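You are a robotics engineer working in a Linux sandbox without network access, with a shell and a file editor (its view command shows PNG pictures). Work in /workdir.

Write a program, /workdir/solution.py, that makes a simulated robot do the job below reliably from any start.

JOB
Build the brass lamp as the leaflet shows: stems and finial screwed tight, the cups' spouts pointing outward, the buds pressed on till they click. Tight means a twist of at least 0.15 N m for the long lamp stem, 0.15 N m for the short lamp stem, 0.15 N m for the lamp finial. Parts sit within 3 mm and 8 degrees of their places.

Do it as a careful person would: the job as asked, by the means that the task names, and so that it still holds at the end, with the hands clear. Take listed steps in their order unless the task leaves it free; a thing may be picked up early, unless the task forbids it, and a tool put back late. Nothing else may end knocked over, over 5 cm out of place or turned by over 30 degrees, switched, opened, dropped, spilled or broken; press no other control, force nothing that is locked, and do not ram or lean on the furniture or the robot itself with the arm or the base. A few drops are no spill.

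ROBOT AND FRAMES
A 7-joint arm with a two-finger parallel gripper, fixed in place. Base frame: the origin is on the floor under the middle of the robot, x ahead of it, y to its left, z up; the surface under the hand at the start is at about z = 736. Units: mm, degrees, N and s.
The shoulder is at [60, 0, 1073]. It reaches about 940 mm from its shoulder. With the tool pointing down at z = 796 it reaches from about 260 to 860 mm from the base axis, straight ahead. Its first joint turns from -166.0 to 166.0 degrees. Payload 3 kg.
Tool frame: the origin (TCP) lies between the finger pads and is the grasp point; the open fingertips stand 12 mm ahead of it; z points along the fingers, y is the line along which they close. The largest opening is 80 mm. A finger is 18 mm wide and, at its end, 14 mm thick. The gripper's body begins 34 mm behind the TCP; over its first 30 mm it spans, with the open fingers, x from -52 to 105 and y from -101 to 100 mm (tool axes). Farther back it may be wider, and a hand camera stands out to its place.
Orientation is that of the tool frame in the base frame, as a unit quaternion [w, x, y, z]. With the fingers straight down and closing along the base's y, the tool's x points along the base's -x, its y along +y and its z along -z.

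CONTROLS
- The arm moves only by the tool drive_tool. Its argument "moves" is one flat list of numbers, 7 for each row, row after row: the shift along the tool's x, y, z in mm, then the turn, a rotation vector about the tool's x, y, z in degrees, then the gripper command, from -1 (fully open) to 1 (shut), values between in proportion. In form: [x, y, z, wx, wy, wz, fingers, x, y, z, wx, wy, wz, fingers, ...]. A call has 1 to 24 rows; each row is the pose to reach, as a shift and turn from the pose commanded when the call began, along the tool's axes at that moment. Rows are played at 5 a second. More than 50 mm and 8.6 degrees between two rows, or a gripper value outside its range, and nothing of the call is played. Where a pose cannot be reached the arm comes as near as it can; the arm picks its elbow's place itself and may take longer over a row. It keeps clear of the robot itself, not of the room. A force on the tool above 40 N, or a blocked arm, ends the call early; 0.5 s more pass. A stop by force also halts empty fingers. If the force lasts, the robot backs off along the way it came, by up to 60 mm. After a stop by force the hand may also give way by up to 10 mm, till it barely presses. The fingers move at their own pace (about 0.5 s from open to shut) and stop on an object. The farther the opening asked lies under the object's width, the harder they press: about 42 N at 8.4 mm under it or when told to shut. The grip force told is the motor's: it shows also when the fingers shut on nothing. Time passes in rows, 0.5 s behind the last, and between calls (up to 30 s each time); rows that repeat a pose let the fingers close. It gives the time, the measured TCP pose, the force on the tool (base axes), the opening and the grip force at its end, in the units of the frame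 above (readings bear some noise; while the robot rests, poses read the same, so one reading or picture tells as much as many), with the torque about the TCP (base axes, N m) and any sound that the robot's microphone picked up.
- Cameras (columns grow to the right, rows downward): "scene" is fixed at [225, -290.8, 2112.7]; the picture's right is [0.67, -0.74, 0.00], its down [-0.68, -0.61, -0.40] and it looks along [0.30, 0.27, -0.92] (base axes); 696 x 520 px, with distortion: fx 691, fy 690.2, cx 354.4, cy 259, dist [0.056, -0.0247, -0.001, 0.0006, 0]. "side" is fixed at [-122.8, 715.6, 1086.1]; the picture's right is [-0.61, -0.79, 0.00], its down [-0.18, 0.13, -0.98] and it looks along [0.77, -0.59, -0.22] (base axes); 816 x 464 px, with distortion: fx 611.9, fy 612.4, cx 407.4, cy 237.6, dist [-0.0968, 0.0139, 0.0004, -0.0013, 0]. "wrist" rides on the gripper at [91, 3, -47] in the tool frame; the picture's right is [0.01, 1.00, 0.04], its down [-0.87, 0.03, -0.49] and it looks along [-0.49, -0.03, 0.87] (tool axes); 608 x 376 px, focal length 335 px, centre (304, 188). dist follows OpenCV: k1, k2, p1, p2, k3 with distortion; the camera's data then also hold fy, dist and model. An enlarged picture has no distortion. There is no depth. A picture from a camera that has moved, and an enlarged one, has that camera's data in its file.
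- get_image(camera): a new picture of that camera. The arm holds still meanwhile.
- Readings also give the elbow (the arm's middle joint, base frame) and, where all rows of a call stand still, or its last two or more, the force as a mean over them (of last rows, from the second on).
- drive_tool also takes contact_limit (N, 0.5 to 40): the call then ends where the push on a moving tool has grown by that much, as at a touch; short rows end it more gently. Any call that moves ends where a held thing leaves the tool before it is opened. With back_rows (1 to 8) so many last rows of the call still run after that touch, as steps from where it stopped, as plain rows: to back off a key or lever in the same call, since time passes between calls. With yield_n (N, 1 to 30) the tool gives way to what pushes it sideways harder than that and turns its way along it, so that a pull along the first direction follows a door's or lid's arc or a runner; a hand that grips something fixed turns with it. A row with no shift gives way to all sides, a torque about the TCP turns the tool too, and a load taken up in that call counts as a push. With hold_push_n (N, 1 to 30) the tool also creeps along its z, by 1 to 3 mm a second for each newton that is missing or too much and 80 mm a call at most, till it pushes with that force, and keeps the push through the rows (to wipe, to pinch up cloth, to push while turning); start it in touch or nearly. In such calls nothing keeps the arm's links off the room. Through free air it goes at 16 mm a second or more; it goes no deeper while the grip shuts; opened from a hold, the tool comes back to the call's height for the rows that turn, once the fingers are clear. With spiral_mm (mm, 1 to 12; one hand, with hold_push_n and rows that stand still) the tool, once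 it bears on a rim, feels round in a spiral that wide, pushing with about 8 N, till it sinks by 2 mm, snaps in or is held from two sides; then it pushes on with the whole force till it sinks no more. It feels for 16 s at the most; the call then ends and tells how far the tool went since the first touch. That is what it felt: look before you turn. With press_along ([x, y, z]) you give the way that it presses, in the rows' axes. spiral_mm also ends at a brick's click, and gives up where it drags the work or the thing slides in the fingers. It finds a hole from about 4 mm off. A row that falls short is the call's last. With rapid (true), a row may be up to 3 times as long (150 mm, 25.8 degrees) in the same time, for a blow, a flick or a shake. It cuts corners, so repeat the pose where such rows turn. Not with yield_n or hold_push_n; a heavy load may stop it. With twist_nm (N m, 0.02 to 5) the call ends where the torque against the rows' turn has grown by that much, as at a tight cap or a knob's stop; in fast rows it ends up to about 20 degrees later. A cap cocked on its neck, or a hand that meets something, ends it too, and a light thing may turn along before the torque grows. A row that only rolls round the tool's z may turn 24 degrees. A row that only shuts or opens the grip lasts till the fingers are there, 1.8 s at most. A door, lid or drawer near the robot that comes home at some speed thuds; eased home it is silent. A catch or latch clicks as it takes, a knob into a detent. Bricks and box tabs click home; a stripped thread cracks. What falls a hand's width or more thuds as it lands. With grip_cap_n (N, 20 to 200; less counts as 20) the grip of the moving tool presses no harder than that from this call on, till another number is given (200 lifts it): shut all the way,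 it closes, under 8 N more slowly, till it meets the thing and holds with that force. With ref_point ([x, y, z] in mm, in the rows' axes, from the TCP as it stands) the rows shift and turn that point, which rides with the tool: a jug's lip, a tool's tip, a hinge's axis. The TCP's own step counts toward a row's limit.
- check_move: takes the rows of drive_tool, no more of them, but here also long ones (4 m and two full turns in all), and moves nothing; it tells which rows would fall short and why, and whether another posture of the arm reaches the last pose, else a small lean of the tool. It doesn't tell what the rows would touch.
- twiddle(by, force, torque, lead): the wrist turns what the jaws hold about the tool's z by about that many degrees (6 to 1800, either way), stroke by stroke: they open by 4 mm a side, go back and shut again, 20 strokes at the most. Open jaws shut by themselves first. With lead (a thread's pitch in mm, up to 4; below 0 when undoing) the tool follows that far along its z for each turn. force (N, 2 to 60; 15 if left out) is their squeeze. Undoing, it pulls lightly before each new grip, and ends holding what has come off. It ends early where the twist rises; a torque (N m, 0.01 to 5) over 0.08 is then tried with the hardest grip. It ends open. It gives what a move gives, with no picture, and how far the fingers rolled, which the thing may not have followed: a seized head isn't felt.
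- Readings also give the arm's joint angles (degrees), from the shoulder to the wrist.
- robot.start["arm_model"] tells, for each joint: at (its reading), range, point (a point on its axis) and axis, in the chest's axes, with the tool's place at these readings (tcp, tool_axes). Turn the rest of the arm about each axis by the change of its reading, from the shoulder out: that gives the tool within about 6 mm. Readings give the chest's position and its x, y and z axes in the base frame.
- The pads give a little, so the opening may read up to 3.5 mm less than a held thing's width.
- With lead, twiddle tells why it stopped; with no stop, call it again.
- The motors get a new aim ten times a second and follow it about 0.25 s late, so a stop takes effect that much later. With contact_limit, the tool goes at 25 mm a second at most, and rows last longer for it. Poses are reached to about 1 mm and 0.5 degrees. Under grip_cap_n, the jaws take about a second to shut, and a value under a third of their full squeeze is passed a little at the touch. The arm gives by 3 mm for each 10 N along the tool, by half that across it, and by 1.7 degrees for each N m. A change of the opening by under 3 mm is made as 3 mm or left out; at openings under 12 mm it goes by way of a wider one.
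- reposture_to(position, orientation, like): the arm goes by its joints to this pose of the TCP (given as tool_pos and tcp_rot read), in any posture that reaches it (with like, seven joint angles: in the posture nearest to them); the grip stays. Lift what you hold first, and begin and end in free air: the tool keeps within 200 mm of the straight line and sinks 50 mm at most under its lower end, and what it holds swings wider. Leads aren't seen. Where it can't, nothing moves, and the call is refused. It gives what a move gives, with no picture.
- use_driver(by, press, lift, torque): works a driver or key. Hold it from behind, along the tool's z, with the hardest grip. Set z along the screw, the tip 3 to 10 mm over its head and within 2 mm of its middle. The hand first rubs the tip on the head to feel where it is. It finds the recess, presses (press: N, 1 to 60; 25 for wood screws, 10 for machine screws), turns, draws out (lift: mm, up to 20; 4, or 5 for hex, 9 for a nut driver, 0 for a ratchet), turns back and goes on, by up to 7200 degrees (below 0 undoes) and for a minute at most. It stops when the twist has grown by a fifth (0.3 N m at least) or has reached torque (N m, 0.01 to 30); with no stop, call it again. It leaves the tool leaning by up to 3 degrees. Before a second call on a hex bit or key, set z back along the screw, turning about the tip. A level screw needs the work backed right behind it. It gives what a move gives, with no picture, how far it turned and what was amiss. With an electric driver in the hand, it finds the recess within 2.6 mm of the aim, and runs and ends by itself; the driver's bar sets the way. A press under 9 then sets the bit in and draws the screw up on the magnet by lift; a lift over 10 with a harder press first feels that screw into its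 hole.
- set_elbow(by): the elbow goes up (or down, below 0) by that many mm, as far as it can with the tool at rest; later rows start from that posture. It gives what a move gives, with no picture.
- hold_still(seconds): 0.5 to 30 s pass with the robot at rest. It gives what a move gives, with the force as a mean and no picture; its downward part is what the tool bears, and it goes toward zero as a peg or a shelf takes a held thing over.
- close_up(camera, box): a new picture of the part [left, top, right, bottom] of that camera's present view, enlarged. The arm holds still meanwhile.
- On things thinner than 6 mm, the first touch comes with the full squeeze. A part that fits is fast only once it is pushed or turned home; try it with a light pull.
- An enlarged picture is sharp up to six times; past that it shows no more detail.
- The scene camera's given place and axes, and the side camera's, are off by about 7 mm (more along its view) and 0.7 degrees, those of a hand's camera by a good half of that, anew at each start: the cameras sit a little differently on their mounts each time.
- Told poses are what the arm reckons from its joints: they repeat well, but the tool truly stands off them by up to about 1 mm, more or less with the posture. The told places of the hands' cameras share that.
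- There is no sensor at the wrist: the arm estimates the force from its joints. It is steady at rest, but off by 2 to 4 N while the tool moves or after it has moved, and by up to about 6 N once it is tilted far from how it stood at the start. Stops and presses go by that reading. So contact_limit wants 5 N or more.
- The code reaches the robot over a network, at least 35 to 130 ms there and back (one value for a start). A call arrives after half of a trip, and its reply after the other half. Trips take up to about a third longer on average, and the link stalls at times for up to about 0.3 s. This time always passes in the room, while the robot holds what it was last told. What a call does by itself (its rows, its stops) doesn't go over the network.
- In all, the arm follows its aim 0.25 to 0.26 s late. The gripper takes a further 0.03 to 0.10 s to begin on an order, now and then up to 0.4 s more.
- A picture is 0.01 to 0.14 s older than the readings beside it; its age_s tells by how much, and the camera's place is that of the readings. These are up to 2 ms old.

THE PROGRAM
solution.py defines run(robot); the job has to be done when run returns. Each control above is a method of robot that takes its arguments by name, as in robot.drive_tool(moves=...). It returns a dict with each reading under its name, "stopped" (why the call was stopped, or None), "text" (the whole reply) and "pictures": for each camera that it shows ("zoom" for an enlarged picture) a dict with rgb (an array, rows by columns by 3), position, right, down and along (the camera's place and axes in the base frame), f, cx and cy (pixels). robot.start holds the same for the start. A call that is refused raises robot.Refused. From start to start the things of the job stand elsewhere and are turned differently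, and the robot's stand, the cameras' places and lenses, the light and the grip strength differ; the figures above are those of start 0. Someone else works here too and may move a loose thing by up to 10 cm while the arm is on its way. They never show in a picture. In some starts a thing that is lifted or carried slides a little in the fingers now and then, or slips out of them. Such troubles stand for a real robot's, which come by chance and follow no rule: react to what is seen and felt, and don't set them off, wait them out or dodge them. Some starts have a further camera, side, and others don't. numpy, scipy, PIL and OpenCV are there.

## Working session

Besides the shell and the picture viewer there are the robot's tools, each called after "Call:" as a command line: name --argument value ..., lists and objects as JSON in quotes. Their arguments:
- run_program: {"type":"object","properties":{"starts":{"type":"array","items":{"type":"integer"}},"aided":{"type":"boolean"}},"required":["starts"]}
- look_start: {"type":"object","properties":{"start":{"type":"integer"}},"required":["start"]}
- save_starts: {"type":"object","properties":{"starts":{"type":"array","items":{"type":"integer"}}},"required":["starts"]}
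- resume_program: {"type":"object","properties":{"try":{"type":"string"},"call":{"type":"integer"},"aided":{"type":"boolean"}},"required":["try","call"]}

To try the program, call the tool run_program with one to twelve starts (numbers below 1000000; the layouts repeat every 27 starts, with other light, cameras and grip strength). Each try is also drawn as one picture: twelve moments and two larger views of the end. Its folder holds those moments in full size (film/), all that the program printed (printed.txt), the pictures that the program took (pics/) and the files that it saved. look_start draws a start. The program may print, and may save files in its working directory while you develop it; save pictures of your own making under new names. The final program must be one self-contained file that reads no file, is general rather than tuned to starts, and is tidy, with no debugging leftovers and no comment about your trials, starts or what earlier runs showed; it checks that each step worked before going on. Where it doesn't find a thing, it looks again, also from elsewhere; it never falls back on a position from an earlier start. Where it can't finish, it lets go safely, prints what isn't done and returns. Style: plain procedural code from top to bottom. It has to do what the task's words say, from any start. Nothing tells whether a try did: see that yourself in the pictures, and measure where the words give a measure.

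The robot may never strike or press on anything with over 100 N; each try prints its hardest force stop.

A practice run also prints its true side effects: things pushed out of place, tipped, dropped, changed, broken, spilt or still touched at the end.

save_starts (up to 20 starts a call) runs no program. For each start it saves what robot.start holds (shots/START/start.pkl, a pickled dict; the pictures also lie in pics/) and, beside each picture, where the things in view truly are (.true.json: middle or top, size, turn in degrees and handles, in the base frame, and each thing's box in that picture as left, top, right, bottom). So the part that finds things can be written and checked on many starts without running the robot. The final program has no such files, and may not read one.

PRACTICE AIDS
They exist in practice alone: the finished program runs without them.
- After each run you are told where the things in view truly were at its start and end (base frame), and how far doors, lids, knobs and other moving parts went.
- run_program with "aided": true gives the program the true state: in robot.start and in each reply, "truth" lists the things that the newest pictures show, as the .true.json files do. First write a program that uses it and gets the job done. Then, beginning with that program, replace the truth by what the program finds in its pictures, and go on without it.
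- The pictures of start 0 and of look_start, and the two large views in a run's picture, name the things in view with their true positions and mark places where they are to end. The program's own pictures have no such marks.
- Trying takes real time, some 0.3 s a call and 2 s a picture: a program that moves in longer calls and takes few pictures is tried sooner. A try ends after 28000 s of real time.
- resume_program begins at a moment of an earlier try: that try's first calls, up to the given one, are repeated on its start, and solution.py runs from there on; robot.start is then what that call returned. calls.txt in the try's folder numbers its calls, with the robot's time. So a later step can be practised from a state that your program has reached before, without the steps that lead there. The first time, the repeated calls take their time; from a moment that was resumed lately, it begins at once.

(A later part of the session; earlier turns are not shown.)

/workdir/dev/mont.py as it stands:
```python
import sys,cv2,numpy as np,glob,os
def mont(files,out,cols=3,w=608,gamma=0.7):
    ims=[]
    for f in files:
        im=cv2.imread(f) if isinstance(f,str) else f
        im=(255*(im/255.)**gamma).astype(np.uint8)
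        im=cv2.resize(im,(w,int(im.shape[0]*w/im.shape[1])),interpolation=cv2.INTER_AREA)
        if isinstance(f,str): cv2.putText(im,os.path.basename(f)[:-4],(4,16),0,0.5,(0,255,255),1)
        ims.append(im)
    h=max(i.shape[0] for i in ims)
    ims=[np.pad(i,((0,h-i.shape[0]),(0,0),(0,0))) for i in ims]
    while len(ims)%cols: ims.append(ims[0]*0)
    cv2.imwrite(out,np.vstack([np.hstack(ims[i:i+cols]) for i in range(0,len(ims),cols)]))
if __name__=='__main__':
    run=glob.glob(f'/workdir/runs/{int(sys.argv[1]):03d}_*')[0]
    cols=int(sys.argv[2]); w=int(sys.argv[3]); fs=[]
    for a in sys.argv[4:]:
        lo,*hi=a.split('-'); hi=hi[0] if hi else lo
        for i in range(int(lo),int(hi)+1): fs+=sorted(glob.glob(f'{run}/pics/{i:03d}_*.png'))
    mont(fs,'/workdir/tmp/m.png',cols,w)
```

Call:
run_program --starts '[154,155,156,157,158,159,160,161,162,163,164,165]'

```text
start 154: the program ran to its end; ended at 1726 s after 900 calls; force stops 0; side effects: none; picture: runs/027_start154/film.png
truly, at the start (base frame, mm): lamp foot middle [531.0, 319.0, 778.0], turned -120.0 degrees; round drip dish middle [785.0, 234.0, 761.0], turned 123.0 degrees; five-armed lamp branch middle [466.0, 703.0, 768.0], turned 39.0 degrees; five-lipped oil bowl middle [926.0, 91.0, 761.0], turned 38.0 degrees; spouted oil cup middle [608.0, 125.0, 760.0], turned -50.0 degrees; spouted oil cup middle [662.0, 52.0, 760.0], turned 78.0 degrees; spouted oil cup middle [674.0, -60.0, 756.0], turned 162.0 degrees; spouted oil cup middle [639.0, 191.0, 760.0], turned 103.0 degrees; spouted oil cup middle [755.0, -11.0, 760.0], turned 152.0 degrees; long lamp stem middle [367.0, 343.0, 760.0], turned -80.0 degrees; short lamp stem middle [485.0, 504.0, 789.0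], turned 86.0 degrees; lamp finial middle [607.0, 576.0, 767.0], turned -115.0 degrees; lamp bud middle [591.0, 186.0, 761.0], turned -2.0 degrees; lamp bud middle [751.0, 81.0, 761.0], turned -146.0 degrees; lamp bud middle [857.0, 63.0, 761.0], turned -176.0 degrees; lamp bud middle [663.0, 255.0, 753.0], turned 128.0 degrees
truly, at the end (base frame, mm): lamp foot middle [527.0, 314.0, 778.0], turned -133.0 degrees; round drip dish middle [528.0, 314.0, 793.0], turned 15.0 degrees; five-armed lamp branch middle [532.0, 310.0, 875.0], turned -122.0 degrees; five-lipped oil bowl middle [526.0, 313.0, 933.0], turned -122.0 degrees; spouted oil cup middle [449.0, 308.0, 878.0], turned -175.0 degrees; spouted oil cup middle [497.0, 385.0, 878.0], turned 112.0 degrees; spouted oil cup middle [585.0, 364.0, 878.0], turned 40.0 degrees; spouted oil cup middle [592.0, 274.0, 878.0], turned -32.0 degrees; spouted oil cup middle [508.0, 238.0, 878.0], turned -103.0 degrees; long lamp stem middle [527.0, 314.0, 846.0], turned 2.0 degrees; short lamp stem middle [527.0, 314.0, 916.0], turned -23.0 degrees; lamp finial middle [527.0, 314.0, 969.0], turned 95.0 degrees; lamp bud middle [509.0, 244.0, 893.0], turned -118.0 degrees; lamp bud middle [454.0, 308.0, 893.0], turned 173.0 degrees; lamp bud middle [499.0, 380.0, 893.0], turned -47.0 degrees; lamp bud middle [581.0, 361.0, 893.0], turned -31.0 degrees
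The lamp is built.

start 155: the program ran to its end; ended at 1692 s after 912 calls; force stops 0; side effects: none; picture: runs/027_start155/film.png
truly, at the start (base frame, mm): lamp foot middle [527.0, 431.0, 777.0], turned 131.0 degrees; round drip dish middle [731.0, 354.0, 760.0], turned 127.0 degrees; five-armed lamp branch middle [350.0, 768.0, 767.0], turned -49.0 degrees; five-lipped oil bowl middle [877.0, 263.0, 759.0], turned -145.0 degrees; spouted oil cup middle [540.0, 222.0, 759.0], turned -128.0 degrees; spouted oil cup middle [608.0, 2.0, 751.0], turned -47.0 degrees; spouted oil cup middle [705.0, 14.0, 751.0], turned 165.0 degrees; spouted oil cup middle [624.0, 246.0, 759.0], turned 40.0 degrees; spouted oil cup middle [701.0, 193.0, 759.0], turned 116.0 degrees; long lamp stem middle [313.0, 511.0, 767.0], turned -168.0 degrees; short lamp stem middle [382.0, 558.0, 788.0], turned 13.0 degrees; lamp finial middle [662.0, 529.0, 758.0], turned -56.0 degrees; lamp bud middle [652.0, 334.0, 763.0], turned 127.0 degrees; lamp bud middle [518.0, 321.0, 752.0], turned -141.0 degrees; lamp bud middle [774.0, 158.0, 760.0], turned -109.0 degrees; lamp bud middle [599.0, 341.0, 760.0], turned -154.0 degrees
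truly, at the end (base frame, mm): lamp foot middle [526.0, 429.0, 777.0], turned 132.0 degrees; round drip dish middle [526.0, 429.0, 792.0], turned 94.0 degrees; five-armed lamp branch middle [519.0, 427.0, 874.0], turned 98.0 degrees; five-lipped oil bowl middle [526.0, 429.0, 932.0], turned 98.0 degrees; spouted oil cup middle [595.0, 393.0, 877.0], turned -27.0 degrees; spouted oil cup middle [450.0, 417.0, 877.0], turned -172.0 degrees; spouted oil cup middle [514.0, 352.0, 877.0], turned -100.0 degrees; spouted oil cup middle [492.0, 498.0, 877.0], turned 117.0 degrees; spouted oil cup middle [581.0, 483.0, 877.0], turned 45.0 degrees; long lamp stem middle [526.0, 429.0, 845.0], turned -149.0 degrees; short lamp stem middle [526.0, 429.0, 915.0], turned -91.0 degrees; lamp finial middle [526.0, 429.0, 968.0], turned -87.0 degrees; lamp bud middle [455.0, 418.0, 892.0], turned 2.0 degrees; lamp bud middle [590.0, 395.0, 892.0], turned 106.0 degrees; lamp bud middle [494.0, 493.0, 892.0], turned -67.0 degrees; lamp bud middle [514.0, 357.0, 892.0], turned -92.0 degrees
Trying again: the bud left the fingers
The lamp is built.

start 156: the program ran to its end; ended at 2154 s after 1336 calls; force stops 0; side effects: none; picture: runs/027_start156/film.png
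truly, at the start (base frame, mm): lamp foot middle [536.0, 184.0, 766.0], turned 119.0 degrees; round drip dish middle [781.0, 40.0, 749.0], turned 105.0 degrees; five-armed lamp branch middle [561.0, 556.0, 756.0], turned -122.0 degrees; five-lipped oil bowl middle [816.0, -92.0, 749.0], turned 105.0 degrees; spouted oil cup middle [598.0, -86.0, 748.0], turned -9.0 degrees; spouted oil cup middle [457.0, -128.0, 740.0], turned -39.0 degrees; spouted oil cup middle [540.0, -230.0, 740.0], turned 151.0 degrees; spouted oil cup middle [633.0, 15.0, 748.0], turned 165.0 degrees; spouted oil cup middle [728.0, -241.0, 740.0], turned -153.0 degrees; long lamp stem middle [423.0, 347.0, 748.0], turned -94.0 degrees; short lamp stem middle [551.0, 360.0, 777.0], turned -124.0 degrees; lamp finial middle [752.0, 251.0, 747.0], turned 47.0 degrees; lamp bud middle [683.0, -80.0, 749.0], turned 48.0 degrees; lamp bud middle [713.0, 3.0, 752.0], turned 105.0 degrees; lamp bud middle [726.0, -45.0, 752.0], turned 105.0 degrees; lamp bud middle [902.0, -135.0, 744.0], turned 15.0 degrees
truly, at the end (base frame, mm): lamp foot middle [534.0, 180.0, 766.0], turned 116.0 degrees; round drip dish middle [533.0, 181.0, 781.0], turned 143.0 degrees; five-armed lamp branch middle [530.0, 174.0, 863.0], turned 148.0 degrees; five-lipped oil bowl middle [816.0, -92.0, 749.0], turned 105.0 degrees; spouted oil cup middle [606.0, 208.0, 866.0], turned 22.0 degrees; spouted oil cup middle [529.0, 257.0, 866.0], turned 95.0 degrees; spouted oil cup middle [492.0, 115.0, 866.0], turned -122.0 degrees; spouted oil cup middle [583.0, 120.0, 866.0], turned -51.0 degrees; spouted oil cup middle [459.0, 199.0, 866.0], turned 166.0 degrees; long lamp stem middle [534.0, 180.0, 834.0], turned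 164.0 degrees; short lamp stem middle [534.0, 180.0, 904.0], turned 117.0 degrees; lamp finial middle [752.0, 251.0, 747.0], turned 47.0 degrees; lamp bud middle [579.0, 124.0, 881.0], turned 112.0 degrees; lamp bud middle [464.0, 198.0, 881.0], turned 13.0 degrees; lamp bud middle [495.0, 119.0, 881.0], turned -179.0 degrees; lamp bud middle [454.0, 105.0, 740.0], turned -77.0 degrees
Trying again: the long stem left the fingers
Trying again: the long stem left the fingers
Trying again: the cup left the fingers
Trying again: the bud left the fingers
Trying again: the hand can't get at the bud
Trying again: the hand can't get at the bud
Trying again: the hand can't get at the bud
Trying again: the hand can't get at the bud
Trying again: the hand can't get at the bud
Trying again: the hand can't get at the bud
Trying again: the hand can't get at the bud
Trying again: the hand can't get at the bud
Trying again: the hand can't get at the bud
Trying again: the hand can't get at the bud
Trying again: the hand can't get at the bud
Trying again: the hand can't get at the bud
Not done: a bud isn't mounted; a bowl isn't mounted; a finial isn't mounted

start 157: the program ran to its end; ended at 1578 s after 782 calls; force stops 0; side effects: none; picture: runs/027_start157/film.png
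truly, at the start (base frame, mm): lamp foot middle [598.0, 397.0, 773.0], turned 124.0 degrees; round drip dish middle [788.0, 299.0, 756.0], turned 122.0 degrees; five-armed lamp branch middle [463.0, 690.0, 763.0], turned -51.0 degrees; five-lipped oil bowl middle [890.0, 143.0, 756.0], turned 31.0 degrees; spouted oil cup middle [522.0, 147.0, 747.0], turned -85.0 degrees; spouted oil cup middle [700.0, 78.0, 755.0], turned -160.0 degrees; spouted oil cup middle [784.0, -6.0, 747.0], turned 52.0 degrees; spouted oil cup middle [668.0, 181.0, 755.0], turned -127.0 degrees; spouted oil cup middle [636.0, -22.0, 747.0], turned 154.0 degrees; long lamp stem middle [513.0, 468.0, 755.0], turned -67.0 degrees; short lamp stem middle [507.0, 539.0, 784.0], turned 7.0 degrees; lamp finial middle [683.0, 505.0, 754.0], turned 68.0 degrees; lamp bud middle [601.0, 204.0, 756.0], turned 146.0 degrees; lamp bud middle [628.0, 276.0, 756.0], turned -95.0 degrees; lamp bud middle [761.0, 201.0, 759.0], turned 122.0 degrees; lamp bud middle [771.0, 102.0, 756.0], turned -108.0 degrees
truly, at the end (base frame, mm): lamp foot middle [595.0, 393.0, 773.0], turned 124.0 degrees; round drip dish middle [595.0, 394.0, 788.0], turned 155.0 degrees; five-armed lamp branch middle [601.0, 389.0, 870.0], turned -124.0 degrees; five-lipped oil bowl middle [594.0, 393.0, 928.0], turned -124.0 degrees; spouted oil cup middle [656.0, 441.0, 873.0], turned 38.0 degrees; spouted oil cup middle [574.0, 319.0, 873.0], turned -106.0 degrees; spouted oil cup middle [569.0, 467.0, 873.0], turned 109.0 degrees; spouted oil cup middle [518.0, 391.0, 873.0], turned -178.0 degrees; spouted oil cup middle [659.0, 350.0, 873.0], turned -34.0 degrees; long lamp stem middle [595.0, 393.0, 841.0], turned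 -105.0 degrees; short lamp stem middle [595.0, 393.0, 911.0], turned -107.0 degrees; lamp finial middle [595.0, 393.0, 964.0], turned -75.0 degrees; lamp bud middle [575.0, 324.0, 888.0], turned -91.0 degrees; lamp bud middle [655.0, 353.0, 888.0], turned -56.0 degrees; lamp bud middle [523.0, 391.0, 888.0], turned 7.0 degrees; lamp bud middle [571.0, 461.0, 888.0], turned 112.0 degrees
The lamp is built.

start 158: the program ran to its end; ended at 1665 s after 871 calls; force stops 0; side effects: none; picture: runs/027_start158/film.png
truly, at the start (base frame, mm): lamp foot middle [496.0, 443.0, 782.0], turned 153.0 degrees; round drip dish middle [741.0, 342.0, 765.0], turned 130.0 degrees; five-armed lamp branch middle [333.0, 713.0, 772.0], turned -21.0 degrees; five-lipped oil bowl middle [852.0, 223.0, 765.0], turned -76.0 degrees; spouted oil cup middle [553.0, 230.0, 764.0], turned 24.0 degrees; spouted oil cup middle [561.0, 91.0, 756.0], turned 160.0 degrees; spouted oil cup middle [673.0, 95.0, 764.0], turned -4.0 degrees; spouted oil cup middle [639.0, 170.0, 764.0], turned -41.0 degrees; spouted oil cup middle [757.0, 101.0, 764.0], turned -50.0 degrees; long lamp stem middle [305.0, 503.0, 772.0], turned -137.0 degrees; short lamp stem middle [379.0, 528.0, 793.0], turned -128.0 degrees; lamp finial middle [531.0, 614.0, 771.0], turned -11.0 degrees; lamp bud middle [663.0, 317.0, 768.0], turned 130.0 degrees; lamp bud middle [653.0, 247.0, 765.0], turned 39.0 degrees; lamp bud middle [751.0, 172.0, 765.0], turned -145.0 degrees; lamp bud middle [760.0, 203.0, 768.0], turned 130.0 degrees
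truly, at the end (base frame, mm): lamp foot middle [496.0, 441.0, 782.0], turned 149.0 degrees; round drip dish middle [496.0, 442.0, 797.0], turned 134.0 degrees; five-armed lamp branch middle [492.0, 447.0, 879.0], turned 31.0 degrees; five-lipped oil bowl middle [496.0, 441.0, 937.0], turned 174.0 degrees; spouted oil cup middle [456.0, 506.0, 882.0], turned 121.0 degrees; spouted oil cup middle [490.0, 364.0, 882.0], turned -95.0 degrees; spouted oil cup middle [546.0, 499.0, 882.0], turned 50.0 degrees; spouted oil cup middle [567.0, 411.0, 882.0], turned -23.0 degrees; spouted oil cup middle [421.0, 423.0, 882.0], turned -167.0 degrees; long lamp stem middle [496.0, 441.0, 850.0], turned 102.0 degrees; short lamp stem middle [496.0, 441.0, 920.0], turned 126.0 degrees; lamp finial middle [496.0, 441.0, 972.0], turned 99.0 degrees; lamp bud middle [426.0, 424.0, 897.0], turned 12.0 degrees; lamp bud middle [562.0, 413.0, 897.0], turned 166.0 degrees; lamp bud middle [458.0, 502.0, 897.0], turned 109.0 degrees; lamp bud middle [490.0, 369.0, 897.0], turned 162.0 degrees
Trying again: the short stem left the fingers
Trying again: the branch left the fingers
The lamp is built.

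start 159: the program ran to its end; ended at 1732 s after 931 calls; force stops 0; side effects: none; picture: runs/027_start159/film.png
truly, at the start (base frame, mm): lamp foot middle [609.0, -12.0, 764.0], turned -180.0 degrees; round drip dish middle [719.0, -227.0, 747.0], turned 81.0 degrees; five-armed lamp branch middle [719.0, 327.0, 754.0], turned 83.0 degrees; five-lipped oil bowl middle [727.0, -437.0, 747.0], turned -145.0 degrees; spouted oil cup middle [556.0, -236.0, 746.0], turned 129.0 degrees; spouted oil cup middle [360.0, -388.0, 738.0], turned 5.0 degrees; spouted oil cup middle [349.0, -235.0, 738.0], turned 142.0 degrees; spouted oil cup middle [452.0, -229.0, 738.0], turned -46.0 degrees; spouted oil cup middle [442.0, -442.0, 738.0], turned -78.0 degrees; long lamp stem middle [560.0, 119.0, 754.0], turned -110.0 degrees; short lamp stem middle [659.0, 157.0, 751.0], turned 93.0 degrees; lamp finial middle [767.0, 160.0, 753.0], turned 54.0 degrees; lamp bud middle [588.0, -182.0, 747.0], turned 176.0 degrees; lamp bud middle [562.0, -134.0, 747.0], turned 38.0 degrees; lamp bud middle [497.0, -154.0, 747.0], turned 159.0 degrees; lamp bud middle [571.0, -378.0, 747.0], turned -55.0 degrees
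truly, at the end (base frame, mm): lamp foot middle [607.0, -13.0, 764.0], turned 170.0 degrees; round drip dish middle [608.0, -12.0, 779.0], turned 100.0 degrees; five-armed lamp branch middle [602.0, -17.0, 861.0], turned 127.0 degrees; five-lipped oil bowl middle [607.0, -12.0, 919.0], turned 127.0 degrees; spouted oil cup middle [546.0, -60.0, 864.0], turned -142.0 degrees; spouted oil cup middle [630.0, 61.0, 864.0], turned 72.0 degrees; spouted oil cup middle [633.0, -85.0, 864.0], turned -70.0 degrees; spouted oil cup middle [685.0, -11.0, 864.0], turned 3.0 degrees; spouted oil cup middle [545.0, 31.0, 864.0], turned 145.0 degrees; long lamp stem middle [607.0, -13.0, 832.0], turned -142.0 degrees; short lamp stem middle [607.0, -13.0, 902.0], turned 66.0 degrees; lamp finial middle [607.0, -13.0, 955.0], turned -114.0 degrees; lamp bud middle [548.0, 28.0, 879.0], turned 90.0 degrees; lamp bud middle [632.0, -81.0, 879.0], turned -55.0 degrees; lamp bud middle [550.0, -57.0, 879.0], turned -26.0 degrees; lamp bud middle [680.0, -11.0, 879.0], turned -10.0 degrees
Trying again: something has come to lie in the hand's way
The lamp is built.

start 160: the program ran to its end; ended at 1835 s after 939 calls; force stops 1, the hardest at 40 N; side effects: none; picture: runs/027_start160/film.png
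truly, at the start (base frame, mm): lamp foot middle [625.0, 82.0, 774.0], turned 105.0 degrees; round drip dish middle [780.0, -76.0, 757.0], turned 99.0 degrees; five-armed lamp branch middle [579.0, 417.0, 764.0], turned 53.0 degrees; five-lipped oil bowl middle [869.0, -271.0, 756.0], turned 15.0 degrees; spouted oil cup middle [593.0, -132.0, 756.0], turned 172.0 degrees; spouted oil cup middle [531.0, -352.0, 748.0], turned 135.0 degrees; spouted oil cup middle [671.0, -241.0, 756.0], turned 6.0 degrees; spouted oil cup middle [632.0, -75.0, 756.0], turned 5.0 degrees; spouted oil cup middle [622.0, -357.0, 748.0], turned 42.0 degrees; long lamp stem middle [631.0, 205.0, 756.0], turned -21.0 degrees; short lamp stem middle [588.0, 284.0, 762.0], turned 112.0 degrees; lamp finial middle [789.0, 116.0, 755.0], turned -146.0 degrees; lamp bud middle [701.0, -57.0, 760.0], turned 99.0 degrees; lamp bud middle [709.0, -106.0, 760.0], turned 99.0 degrees; lamp bud middle [721.0, -223.0, 757.0], turned -132.0 degrees; lamp bud middle [731.0, -289.0, 757.0], turned -154.0 degrees
truly, at the end (base frame, mm): lamp foot middle [622.0, 79.0, 774.0], turned 88.0 degrees; round drip dish middle [622.0, 80.0, 789.0], turned 92.0 degrees; five-armed lamp branch middle [622.0, 86.0, 871.0], turned -6.0 degrees; five-lipped oil bowl middle [621.0, 78.0, 929.0], turned -150.0 degrees; spouted oil cup middle [551.0, 110.0, 874.0], turned 156.0 degrees; spouted oil cup middle [570.0, 22.0, 874.0], turned -132.0 degrees; spouted oil cup middle [629.0, 156.0, 874.0], turned 83.0 degrees; spouted oil cup middle [661.0, 12.0, 874.0], turned -60.0 degrees; spouted oil cup middle [697.0, 96.0, 874.0], turned 11.0 degrees; long lamp stem middle [622.0, 79.0, 842.0], turned -53.0 degrees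; short lamp stem middle [622.0, 79.0, 912.0], turned -108.0 degrees; lamp finial middle [622.0, 79.0, 965.0], turned -178.0 degrees; lamp bud middle [573.0, 26.0, 889.0], turned 171.0 degrees; lamp bud middle [556.0, 109.0, 889.0], turned -18.0 degrees; lamp bud middle [629.0, 151.0, 889.0], turned 86.0 degrees; lamp bud middle [658.0, 17.0, 889.0], turned 103.0 degrees
Trying again: something has come to lie in the hand's way
Trying again: a move was cut short: stopped in row 1: the force on the tool passed its limit at 40 N (the readings are from after the stop); the commanded pose is now the measured one
The lamp is built.

start 161: the program ran to its end; ended at 1740 s after 936 calls; force stops 0; side effects: none; picture: runs/027_start161/film.png
truly, at the start (base frame, mm): lamp foot middle [529.0, 114.0, 771.0], turned 22.0 degrees; round drip dish middle [745.0, -10.0, 753.0], turned 101.0 degrees; five-armed lamp branch middle [544.0, 428.0, 761.0], turned 157.0 degrees; five-lipped oil bowl middle [791.0, -162.0, 754.0], turned 116.0 degrees; spouted oil cup middle [394.0, -60.0, 745.0], turned 86.0 degrees; spouted oil cup middle [646.0, -262.0, 745.0], turned 106.0 degrees; spouted oil cup middle [540.0, -313.0, 745.0], turned 154.0 degrees; spouted oil cup middle [600.0, -73.0, 753.0], turned 59.0 degrees; spouted oil cup middle [633.0, -142.0, 753.0], turned 4.0 degrees; long lamp stem middle [457.0, 249.0, 757.0], turned -31.0 degrees; short lamp stem middle [581.0, 295.0, 758.0], turned 177.0 degrees; lamp finial middle [705.0, 140.0, 752.0], turned 104.0 degrees; lamp bud middle [666.0, 6.0, 756.0], turned 101.0 degrees; lamp bud middle [565.0, 21.0, 753.0], turned 115.0 degrees; lamp bud middle [538.0, -31.0, 753.0], turned 28.0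 degrees; lamp bud middle [711.0, -186.0, 753.0], turned -94.0 degrees
truly, at the end (base frame, mm): lamp foot middle [519.0, 113.0, 771.0], turned 10.0 degrees; round drip dish middle [519.0, 114.0, 785.0], turned 105.0 degrees; five-armed lamp branch middle [513.0, 116.0, 868.0], turned 70.0 degrees; five-lipped oil bowl middle [519.0, 113.0, 926.0], turned -2.0 degrees; spouted oil cup middle [593.0, 135.0, 871.0], turned 17.0 degrees; spouted oil cup middle [472.0, 53.0, 871.0], turned -128.0 degrees; spouted oil cup middle [447.0, 140.0, 871.0], turned 161.0 degrees; spouted oil cup middle [521.0, 190.0, 871.0], turned 88.0 degrees; spouted oil cup middle [563.0, 50.0, 871.0], turned -55.0 degrees; long lamp stem middle [519.0, 113.0, 838.0], turned -180.0 degrees; short lamp stem middle [519.0, 113.0, 909.0], turned 57.0 degrees; lamp finial middle [519.0, 113.0, 961.0], turned 91.0 degrees; lamp bud middle [451.0, 138.0, 886.0], turned -5.0 degrees; lamp bud middle [475.0, 56.0, 886.0], turned -55.0 degrees; lamp bud middle [588.0, 133.0, 886.0], turned -148.0 degrees; lamp bud middle [560.0, 54.0, 886.0], turned -74.0 degrees
Trying again: the fingers missed the dish
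The lamp is built.

start 162: the program ran to its end; ended at 1611 s after 845 calls; force stops 0; side effects: none; picture: runs/027_start162/film.png
truly, at the start (base frame, mm): lamp foot middle [645.0, 102.0, 766.0], turned 162.0 degrees; round drip dish middle [790.0, -85.0, 748.0], turned 96.0 degrees; five-armed lamp branch middle [628.0, 424.0, 756.0], turned -18.0 degrees; five-lipped oil bowl middle [803.0, -220.0, 749.0], turned 96.0 degrees; spouted oil cup middle [496.0, -113.0, 740.0], turned 113.0 degrees; spouted oil cup middle [467.0, -192.0, 740.0], turned -87.0 degrees; spouted oil cup middle [538.0, -301.0, 740.0], turned 34.0 degrees; spouted oil cup middle [647.0, -66.0, 748.0], turned -82.0 degrees; spouted oil cup middle [652.0, -237.0, 748.0], turned -28.0 degrees; long lamp stem middle [543.0, 286.0, 756.0], turned -133.0 degrees; short lamp stem middle [599.0, 241.0, 777.0], turned 49.0 degrees; lamp finial middle [774.0, 283.0, 755.0], turned 43.0 degrees; lamp bud middle [672.0, -14.0, 740.0], turned -14.0 degrees; lamp bud middle [717.0, -111.0, 751.0], turned 96.0 degrees; lamp bud middle [863.0, -279.0, 748.0], turned -111.0 degrees; lamp bud middle [736.0, -298.0, 748.0], turned -46.0 degrees
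truly, at the end (base frame, mm): lamp foot middle [644.0, 102.0, 766.0], turned 158.0 degrees; round drip dish middle [643.0, 102.0, 780.0], turned 101.0 degrees; five-armed lamp branch middle [651.0, 104.0, 863.0], turned -72.0 degrees; five-lipped oil bowl middle [645.0, 102.0, 921.0], turned 1.0 degrees; spouted oil cup middle [598.0, 40.0, 866.0], turned -126.0 degrees; spouted oil cup middle [689.0, 39.0, 866.0], turned -55.0 degrees; spouted oil cup middle [645.0, 179.0, 866.0], turned 88.0 degrees; spouted oil cup middle [570.0, 126.0, 866.0], turned 162.0 degrees; spouted oil cup middle [718.0, 125.0, 866.0], turned 18.0 degrees; long lamp stem middle [644.0, 102.0, 833.0], turned 63.0 degrees; short lamp stem middle [644.0, 102.0, 904.0], turned -70.0 degrees; lamp finial middle [644.0, 102.0, 956.0], turned -97.0 degrees; lamp bud middle [686.0, 43.0, 881.0], turned -72.0 degrees; lamp bud middle [601.0, 44.0, 881.0], turned -148.0 degrees; lamp bud middle [713.0, 124.0, 881.0], turned -160.0 degrees; lamp bud middle [645.0, 174.0, 881.0], turned 114.0 degrees
Trying again: the long stem isn't where it was
The lamp is built.

start 163: the program ran to its end; ended at 1508 s after 734 calls; force stops 0; side effects: none; picture: runs/027_start163/film.png
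truly, at the start (base frame, mm): lamp foot middle [601.0, 64.0, 778.0], turned -68.0 degrees; round drip dish middle [773.0, -84.0, 760.0], turned 106.0 degrees; five-armed lamp branch middle [565.0, 337.0, 767.0], turned 158.0 degrees; five-lipped oil bowl middle [830.0, -277.0, 761.0], turned 108.0 degrees; spouted oil cup middle [538.0, -145.0, 760.0], turned -79.0 degrees; spouted oil cup middle [491.0, -244.0, 752.0], turned 49.0 degrees; spouted oil cup middle [506.0, -347.0, 752.0], turned 74.0 degrees; spouted oil cup middle [620.0, -151.0, 760.0], turned -100.0 degrees; spouted oil cup middle [709.0, -374.0, 752.0], turned -9.0 degrees; long lamp stem middle [507.0, 188.0, 768.0], turned 90.0 degrees; short lamp stem middle [607.0, 235.0, 789.0], turned 114.0 degrees; lamp finial middle [764.0, 82.0, 758.0], turned 55.0 degrees; lamp bud middle [690.0, -278.0, 760.0], turned -23.0 degrees; lamp bud middle [585.0, -38.0, 752.0], turned 26.0 degrees; lamp bud middle [720.0, -171.0, 763.0], turned 106.0 degrees; lamp bud middle [733.0, -219.0, 763.0], turned 106.0 degrees
truly, at the end (base frame, mm): lamp foot middle [599.0, 62.0, 778.0], turned -68.0 degrees; round drip dish middle [599.0, 62.0, 792.0], turned 74.0 degrees; five-armed lamp branch middle [593.0, 65.0, 874.0], turned 63.0 degrees; five-lipped oil bowl middle [599.0, 62.0, 933.0], turned -10.0 degrees; spouted oil cup middle [635.0, -7.0, 878.0], turned -62.0 degrees; spouted oil cup middle [611.0, 139.0, 878.0], turned 80.0 degrees; spouted oil cup middle [544.0, 7.0, 878.0], turned -135.0 degrees; spouted oil cup middle [530.0, 97.0, 878.0], turned 153.0 degrees; spouted oil cup middle [676.0, 75.0, 878.0], turned 9.0 degrees; long lamp stem middle [599.0, 62.0, 845.0], turned 160.0 degrees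; short lamp stem middle [599.0, 62.0, 916.0], turned 1.0 degrees; lamp finial middle [599.0, 62.0, 968.0], turned -124.0 degrees; lamp bud middle [610.0, 134.0, 892.0], turned -92.0 degrees; lamp bud middle [549.0, 11.0, 892.0], turned -142.0 degrees; lamp bud middle [535.0, 95.0, 892.0], turned -13.0 degrees; lamp bud middle [632.0, -2.0, 892.0], turned -170.0 degrees
The lamp is built.

start 164: the program ran to its end; ended at 1806 s after 993 calls; force stops 0; side effects: none; picture: runs/027_start164/film.png
truly, at the start (base frame, mm): lamp foot middle [653.0, 24.0, 777.0], turned 102.0 degrees; round drip dish middle [809.0, -163.0, 759.0], turned 97.0 degrees; five-armed lamp branch middle [623.0, 377.0, 767.0], turned -89.0 degrees; five-lipped oil bowl middle [880.0, -327.0, 760.0], turned -147.0 degrees; spouted oil cup middle [575.0, -161.0, 759.0], turned 105.0 degrees; spouted oil cup middle [512.0, -334.0, 751.0], turned 115.0 degrees; spouted oil cup middle [608.0, -370.0, 759.0], turned 105.0 degrees; spouted oil cup middle [667.0, -147.0, 759.0], turned 89.0 degrees; spouted oil cup middle [689.0, -313.0, 759.0], turned 55.0 degrees; long lamp stem middle [553.0, 112.0, 759.0], turned 126.0 degrees; short lamp stem middle [629.0, 172.0, 764.0], turned 100.0 degrees; lamp finial middle [754.0, 268.0, 765.0], turned -167.0 degrees; lamp bud middle [620.0, -69.0, 751.0], turned 160.0 degrees; lamp bud middle [810.0, -364.0, 759.0], turned 78.0 degrees; lamp bud middle [785.0, -317.0, 759.0], turned 67.0 degrees; lamp bud middle [723.0, -375.0, 759.0], turned -77.0 degrees
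truly, at the end (base frame, mm): lamp foot middle [651.0, 22.0, 777.0], turned 100.0 degrees; round drip dish middle [652.0, 22.0, 791.0], turned 59.0 degrees; five-armed lamp branch middle [654.0, 16.0, 874.0], turned -160.0 degrees; five-lipped oil bowl middle [652.0, 22.0, 932.0], turned 57.0 degrees; spouted oil cup middle [678.0, -51.0, 877.0], turned -70.0 degrees; spouted oil cup middle [588.0, 65.0, 877.0], turned 146.0 degrees; spouted oil cup middle [590.0, -25.0, 877.0], turned -142.0 degrees; spouted oil cup middle [674.0, 97.0, 877.0], turned 73.0 degrees; spouted oil cup middle [729.0, 25.0, 877.0], turned 2.0 degrees; long lamp stem middle [651.0, 22.0, 844.0], turned 175.0 degrees; short lamp stem middle [651.0, 22.0, 915.0], turned 114.0 degrees; lamp finial middle [651.0, 22.0, 967.0], turned 66.0 degrees; lamp bud middle [595.0, -22.0, 891.0], turned -124.0 degrees; lamp bud middle [676.0, -45.0, 891.0], turned 100.0 degrees; lamp bud middle [592.0, 63.0, 891.0], turned -45.0 degrees; lamp bud middle [672.0, 92.0, 891.0], turned -111.0 degrees
The lamp is built.

start 165: the program ran to its end; ended at 1580 s after 783 calls; force stops 0; side effects: none; picture: runs/027_start165/film.png
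truly, at the start (base frame, mm): lamp foot middle [418.0, 464.0, 769.0], turned 33.0 degrees; round drip dish middle [683.0, 508.0, 751.0], turned 142.0 degrees; five-armed lamp branch middle [157.0, 785.0, 759.0], turned 165.0 degrees; five-lipped oil bowl middle [790.0, 424.0, 752.0], turned 142.0 degrees; spouted oil cup middle [579.0, 315.0, 751.0], turned -145.0 degrees; spouted oil cup middle [802.0, 240.0, 743.0], turned 39.0 degrees; spouted oil cup middle [538.0, 222.0, 743.0], turned 106.0 degrees; spouted oil cup middle [584.0, 390.0, 751.0], turned -122.0 degrees; spouted oil cup middle [706.0, 129.0, 743.0], turned -55.0 degrees; long lamp stem middle [373.0, 566.0, 751.0], turned -27.0 degrees; short lamp stem middle [254.0, 677.0, 756.0], turned 54.0 degrees; lamp finial middle [351.0, 731.0, 757.0], turned 133.0 degrees; lamp bud middle [612.0, 468.0, 754.0], turned 142.0 degrees; lamp bud middle [651.0, 437.0, 754.0], turned 142.0 degrees; lamp bud middle [691.0, 406.0, 754.0], turned 142.0 degrees; lamp bud middle [803.0, 289.0, 743.0], turned -59.0 degrees
truly, at the end (base frame, mm): lamp foot middle [416.0, 461.0, 769.0], turned 20.0 degrees; round drip dish middle [417.0, 462.0, 783.0], turned 32.0 degrees; five-armed lamp branch middle [409.0, 459.0, 866.0], turned 110.0 degrees; five-lipped oil bowl middle [417.0, 461.0, 924.0], turned 38.0 degrees; spouted oil cup middle [417.0, 384.0, 869.0], turned -88.0 degrees; spouted oil cup middle [459.0, 524.0, 869.0], turned 55.0 degrees; spouted oil cup middle [368.0, 522.0, 869.0], turned 127.0 degrees; spouted oil cup middle [489.0, 439.0, 869.0], turned -17.0 degrees; spouted oil cup middle [343.0, 435.0, 869.0], turned -160.0 degrees; long lamp stem middle [416.0, 461.0, 836.0], turned -11.0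 degrees; short lamp stem middle [416.0, 461.0, 907.0], turned -58.0 degrees; lamp finial middle [416.0, 461.0, 959.0], turned -62.0 degrees; lamp bud middle [348.0, 437.0, 884.0], turned 34.0 degrees; lamp bud middle [418.0, 389.0, 884.0], turned -155.0 degrees; lamp bud middle [485.0, 440.0, 884.0], turned -135.0 degrees; lamp bud middle [372.0, 518.0, 884.0], turned -88.0 degrees
The lamp is built.
```

View /workdir/runs/027_start156/film.png

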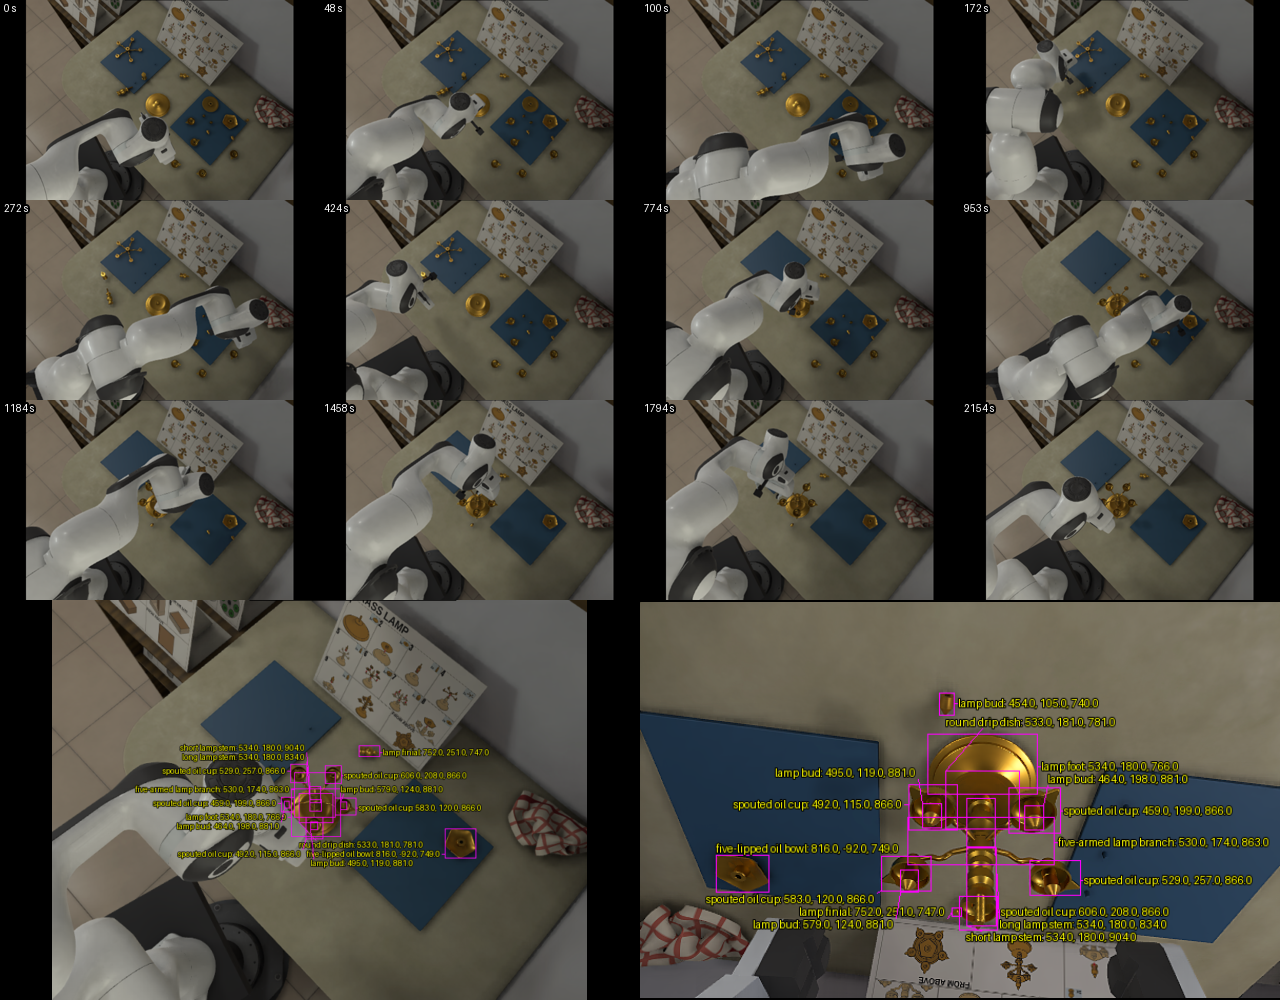

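```bash
cd /workdir; ls runs/027_start160 | head; grep -n "force on the tool passed" runs/027_start160/calls.txt | cut -c1-300; cat dev/c.sh; cat dev/v.py; cat dev/devlib.py; cat dev/none.py; cat dev/off.py; df -h . | tail -1
```

```text
calls.txt
film
film.png
pics
printed.txt
solution.py
#!/bin/bash
# c.sh RUN FROM TO [width]: calls
awk -v a=$2 -v b=$3 '/^  #/{n=substr($1,2)+0} n>=a && n<=b' /workdir/runs/$1/log.txt | grep -v "get_image\|close_up" | sed 's/ T=\[[^]]*\]//; s/; the commanded pose is now the measured one//; s/drive_tool//; s/ mF=\[[^]]*\]//' | cut -c1-${4:-260}
"""v.py RUN COLS W calls...: pictures with the brass edges"""
from off import *
run=sys.argv[1]; ims=[]
for a in sys.argv[4:]:
    lo,*hi=map(int,a.split('-')); state_before(run,lo); S['held']=None
    for v in load_views(run,lo,hi[0] if hi else lo):
        im=draw(v,[],1); cv2.drawContours(im,cv2.findContours(v['fingers'],1,1)[0],-1,(255,0,255),1); cv2.putText(im,str(v['n']),(4,18),0,0.7,(0,255,255),2); ims.append(im)
mont(ims,'../tmp/m.png',int(sys.argv[2]),int(sys.argv[3]))


# ======== development only
import pickle, time, traceback
_LOG = open("log.txt", "w", buffering=1)
np.set_printoptions(precision=2, suppress=True, linewidth=200, legacy="1.25")
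CAP = 3000
def log(*a):
    print(*a, file=_LOG)
class _Spy:
    def __init__(s, robot): s._r = robot; s.start = robot.start; s.Refused = robot.Refused; s.n = globals().get("CALL0", 0); s.truth = robot.start.get("truth"); s.t = 0
    def __getattr__(s, name):
        def call(**kw):
            a = {k: v for k, v in kw.items() if k != "moves"}
            if "moves" in kw: a["n"] = len(kw["moves"]) // 7; a["to"] = [round(v, 1) for v in kw["moves"][-7:]]
            try: r = getattr(s._r, name)(**kw)
            except s._r.Refused as e:
                log("   REFUSED", name, a, e); raise
            s.n += 1; s.t = r.get("clock", s.t)
            if r.get("stopped"): r = dict(r, stopped=r["stopped"].replace("the force on the tool changed by as much as was asked; the commanded pose now lies on the row's line, as far along as","TOUCH"))
            if "box" in a: a["box"] = [int(v) for v in a["box"]]
            if "truth" in r: s.truth = r["truth"]
            skip = ("text", "pictures", "chest position", "chest axes", "elbow", "truth", "tcp_rot", "joints allow a turn about the tool's z of", "taken")
            short = {"tool_pos": "p", "ft_force": "F", "mean force": "mF", "wrist_torque": "T", "opening": "op", "grasp_force": "gf", "joint angles": "q", "clock": "t"}
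            log(f"  #{s.n} {name}", " ".join(f"{k}={v}" for k, v in a.items()).replace(", ", ","), "->", " ".join(f"{short.get(k, k)}={[int(x) for x in v] if k == 'joint angles' else v}" for k, v in r.items() if k not in skip and v is not None and "of its own" not in k and not k.startswith("stopped in")).replace(", ", ","))
            return r
        return call
NAMES = {"lamp foot": "foot", "round drip dish": "dish", "five-armed lamp branch": "branch", "five-lipped oil bowl": "bowl", "spouted oil cup": "cup", "long lamp stem": "long stem", "short lamp stem": "short stem", "lamp finial": "finial", "lamp bud": "bud"}
def truth(kind, cam=None):
    if cam: S["robot"].get_image(camera=cam)
    t = S["robot"].truth
    t = t["things"] if isinstance(t, dict) else t
    return [(x["centre"], x["yaw"], x["tilt"], x["foot_top_z"], {k: v for k, v in x.items() if k not in ("name", "centre", "size", "yaw", "tilt", "foot_top_z", "box")}) for x in t if NAMES.get(x["name"]) == kind]
def yaws():
    return [(truth(k) or [[0, None]])[0][1] for k in ("foot", "dish", "long stem", "branch", "short stem", "bowl", "finial")] if S["robot"].truth else ""
def side(P, size=120):
    c = S["sidecam"]; d = np.asarray(P, float) - c["position"]; z = d @ c["along"]
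    u = np.array([d @ c["right"], d @ c["down"]]) / z * c["f"] + [c["cx"], c["cy"]]; h = size / 2 / z * c["f"]
    S["robot"].close_up(camera="side", box=np.clip([u[0] - h, u[1] - h, u[0] + h, u[1] + h], 0, [816, 464, 816, 464]).tolist())
import zlib
def dev_begin(robot):
    S["robot"] = _Spy(robot)
    if "STATE" in globals():
        S.update(pickle.loads(zlib.decompress(STATE))); S["failed"] = [x for x in S["failed"] if isinstance(x, dict)]; note(robot.start)
        SHAPES["lamp"] = SHAPES["foot"] + [x for p in S["built"] for x in pieces_of(p)]
        S["off mats"] = distance_to(stamped([np.vstack([cell_places(S["floor"]), points_of(S["lamp"])])])); set_bounds(cell_places(S["off mats"] == 0))
        return True
    S["sidecam"] = {k: v for k, v in robot.start["pictures"].get("side", {}).items() if k != "rgb"}
def checkpoint():
    n = S["robot"].n
    open(f"state_{n}.pkl", "wb").write(zlib.compress(pickle.dumps({k: v for k, v in S.items() if k not in ("robot", "map", "off mats", "beyond")}))); log("CHECKPOINT", n, "built", len(S["built"]), f"cpu {time.process_time():.0f}")
def dev_end():
    if S["sidecam"] and S["lamp"]: side(S["lamp"]["p"] + 130 * UP, 300)

"""offline helpers: from off import *"""
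import glob,json,pickle,sys,time
import re
log=lambda *a:None
for f in sorted(glob.glob('/workdir/src/*.py')): exec(compile(re.sub(r'(?m)^( *)#D ',r'\1',open(f).read()),f,'exec'))
from mont import mont
np.set_printoptions(precision=2,suppress=True,linewidth=200,legacy="1.25")
import zlib
def load_state(f):
    S.update(pickle.loads(zlib.decompress(open(f,'rb').read()))); S["failed"]=[x for x in S["failed"] if isinstance(x,dict)]
    SHAPES["lamp"] = SHAPES["foot"] + [x for p in S["built"] for x in pieces_of(p)]
    S["off mats"] = distance_to(stamped([np.vstack([cell_places(S["floor"]), points_of(S["lamp"])])])); set_bounds(cell_places(S["off mats"] == 0))
import os,functools
@functools.cache
def pic_index(run):
    calls=[int(l.split()[0]) for l in open(f'/workdir/runs/{run}/calls.txt') if 'get_image' in l or 'close_up' in l]
    files=sorted((f for f in glob.glob(f'/workdir/runs/{run}/pics/*.png') if not os.path.basename(f).startswith('000')),key=lambda f:int(os.path.basename(f).split('_')[0]))
    op={}; o=80; own=[]
    for l in open(f'/workdir/runs/{run}/log.txt'):
        if l.startswith('  #'):
            m=re.search(r' op=([\d.]+)',l); o=float(m[1]) if m else o; op[int(l.split()[0][1:])]=o
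    calls=[c for c in calls if c in op]
    return {c:(f,op[c]) for c,f in zip(calls,files)}
def load_view(run,n):
    f,opening=pic_index(run)[n]; j=json.load(open(f[:-3]+'json'))
    j['rgb']=cv2.imread(f)[...,::-1]
    A=Rotation.from_matrix(np.column_stack([j['right'],j['down'],j['along']])).as_matrix()
    S['R']=A@S['mount'][1].T; S['p']=np.array(j['position'])-S['R']@S['mount'][0]; S['opening']=opening
    return dict(make_view(j),n=n)
def load_views(run,a,b): return [load_view(run,n) for n in pic_index(run) if a<=n<=b]
def states(run): return sorted(int(re.findall(r'state_(\d+)',f)[0]) for f in glob.glob(f'/workdir/runs/{run}/state_*.pkl'))
def state_before(run,n):
    k=max([s for s in states(run) if s<=n] or states(run)[:1]); load_state(f'/workdir/runs/{run}/state_{k}.pkl'); return k
def draw(v,items,k=2,crop=None,level=True):
    im=cv2.resize(v['rgb'][...,::-1].copy(),None,fx=k,fy=k,interpolation=cv2.INTER_CUBIC)
    if level:
        m=(cv2.resize(v['level'],None,fx=k,fy=k)>0).astype(np.uint8); cv2.drawContours(im,cv2.findContours(m,1,1)[0],-1,(255,255,0),1)
    for pieces,p,R in items:
        for u in outline(v,SHAPES[pieces] if isinstance(pieces,str) else pieces,p,R)[1]:
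            cv2.circle(im,tuple(np.round((u+0.5)*k-0.5).astype(int)),1,(0,0,255),-1)
    return im if crop is None else im[crop[1]*k:crop[3]*k,crop[0]*k:crop[2]*k]
NAMES = {"lamp foot": "foot", "round drip dish": "dish", "five-armed lamp branch": "branch", "five-lipped oil bowl": "bowl", "spouted oil cup": "cup", "long lamp stem": "long stem", "short lamp stem": "short stem", "lamp finial": "finial", "lamp bud": "bud"}
def revive(v):
    S['p'],S['R']=v['tool']; A=v['told'][1]
    return make_view(dict(rgb=v['rgb'],position=v['told'][0],right=A[:,0],down=A[:,1],along=A[:,2],f=v['f'],cx=v['centre'][0]+.5,cy=v['centre'][1]+.5))
def load_survey(n):
    w,c,near,T,st=pickle.load(open(f'/workdir/runs/013_start{n}/survey.pkl','rb')); S.clear(); S.update(st)
    return [revive(v) for v in w],[revive(v) for v in c],[revive(v) for v in near],(T['things'] if isinstance(T,dict) else T)
def map_image(centre,half=330,k=1.4,marks=()):
    low,crown=S['map'][0]; h=np.maximum(low,crown)
    im=cv2.applyColorMap(np.clip(np.sqrt(h)*16,0,255).astype(np.uint8),cv2.COLORMAP_TURBO)
    c=cells(np.asarray(centre,float)).astype(int); r=int(half/CELL)
    im=cv2.copyMakeBorder(im,400,400,400,400,0); im=cv2.resize(im[c[1]-r+400:c[1]+r+400,c[0]-r+400:c[0]+r+400],None,fx=k,fy=k,interpolation=cv2.INTER_NEAREST)
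    for pts,col in marks:
        for u in np.reshape((cells(pts)-c+r)*k,(-1,2)): cv2.circle(im,tuple(u.astype(int)),1,col,-1)
    return im[::-1]
def why(part):
    draw_map(part)
    G=grasps_of(part)
    P=np.array([g['p'] for g in G]);R=np.array([g['R'] for g in G])
    f=np.array([headroom(placed(skin(finger_blocks(g['width']+7,g['width']),4),g['p'],g['R']),1.5,True) for g in G])>0.8
    b=headroom(placed(HAND,P,R),7.5,True)>4.5; s=strays(placed(HAND,P,R))<0; ik=inverse(P,R)[1]; a=arm_fits(P,R)[1]; a2=arm_fits(way_out(P,R),R)[1]
    print(part['kind'],part['p'],round(tilt_of(part['R'])),'n',len(G),'fing',f.sum(),'body',b.sum(),'bounds',s.sum(),'ik',ik.sum(),'arm',a.sum(),'out',a2.sum(),'all',(f&b&s&a&a2).sum(),'fb',(f&b).sum(),'fb ik',(f&b&ik).sum())
def brief(g): return g and {k:(round(float(v),1) if np.ndim(v)==0 else v) for k,v in dict(g,R=180-tilt_of(g['R'])).items()}
/dev/vda        252G  9.0G   73G  11% /
```

```bash
cd /workdir && head -5 runs/027_start160/calls.txt; tail -3 runs/027_start160/calls.txt; ls runs/026_start144/ | tr '\n' ' '; ls runs/027_start156/pics | tail -30 | tr '\n' ' '; ls dev
```

```text
1 2.7 s drive_tool
2 2.8 s get_image
3 4.6 s drive_tool
4 4.7 s get_image
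5 6.5 s drive_tool
937 1830.8 s drive_tool
938 1830.8 s get_image
939 1835.4 s drive_tool
calls.txt film film.png log.txt pics printed.txt solution.py state_134.pkl state_155.pkl state_161.pkl state_185.pkl state_209.pkl state_241.pkl state_270.pkl state_276.pkl state_299.pkl state_305.pkl state_335.pkl state_363.pkl state_369.pkl state_390.pkl state_411.pkl state_434.pkl state_457.pkl state_494.pkl state_517.pkl state_523.pkl state_544.pkl state_570.pkl state_592.pkl state_616.pkl state_637.pkl state_661.pkl state_687.pkl state_709.pkl state_737.pkl state_765.pkl state_787.pkl state_794.pkl state_80.pkl state_816.pkl state_822.pkl state_854.pkl state_885.pkl state_914.pkl 968_wrist.json 968_wrist.png 970_wrist.json 970_wrist.png 972_wrist.json 972_wrist.png 974_wrist.json 974_wrist.png 976_wrist.json 976_wrist.png 978_wrist.json 978_wrist.png 980_wrist.json 980_wrist.png 982_wrist.json 982_wrist.png 984_wrist.json 984_wrist.png 986_wrist.json 986_wrist.png 988_wrist.json 988_wrist.png 992_wrist.json 992_wrist.png 994_wrist.json 994_wrist.png 996_wrist.json 996_wrist.png 998_wrist.json 998_wrist.png ang.py
base.py
build.py
c.sh
devlib.py
e1.py
e10.py
e11.py
e2.py
e3.py
e4.py
e5.py
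e6.py
e7.py
e8.py
e9.py
ed.py
final_v1.py
fixes.pkl
kin.py
lg.sh
mont.py
none.py
off.py
q.py
seq.py
shapefit.py
t1.py
t10.py
t11.py
t12.py
t13.py
t14.py
t15.py
t16.py
t17.py
t18.py
t19.py
t2.py
t20.py
t21.py
t3.py
t4.py
t5.py
t6.py
t7.py
t8.py
t9.py
thr.py
v.py
vis0.py
x0.py
x1.py
x2.py
x3.py
x4.py
x5.py
x6.py
x7.py
x8.py
```

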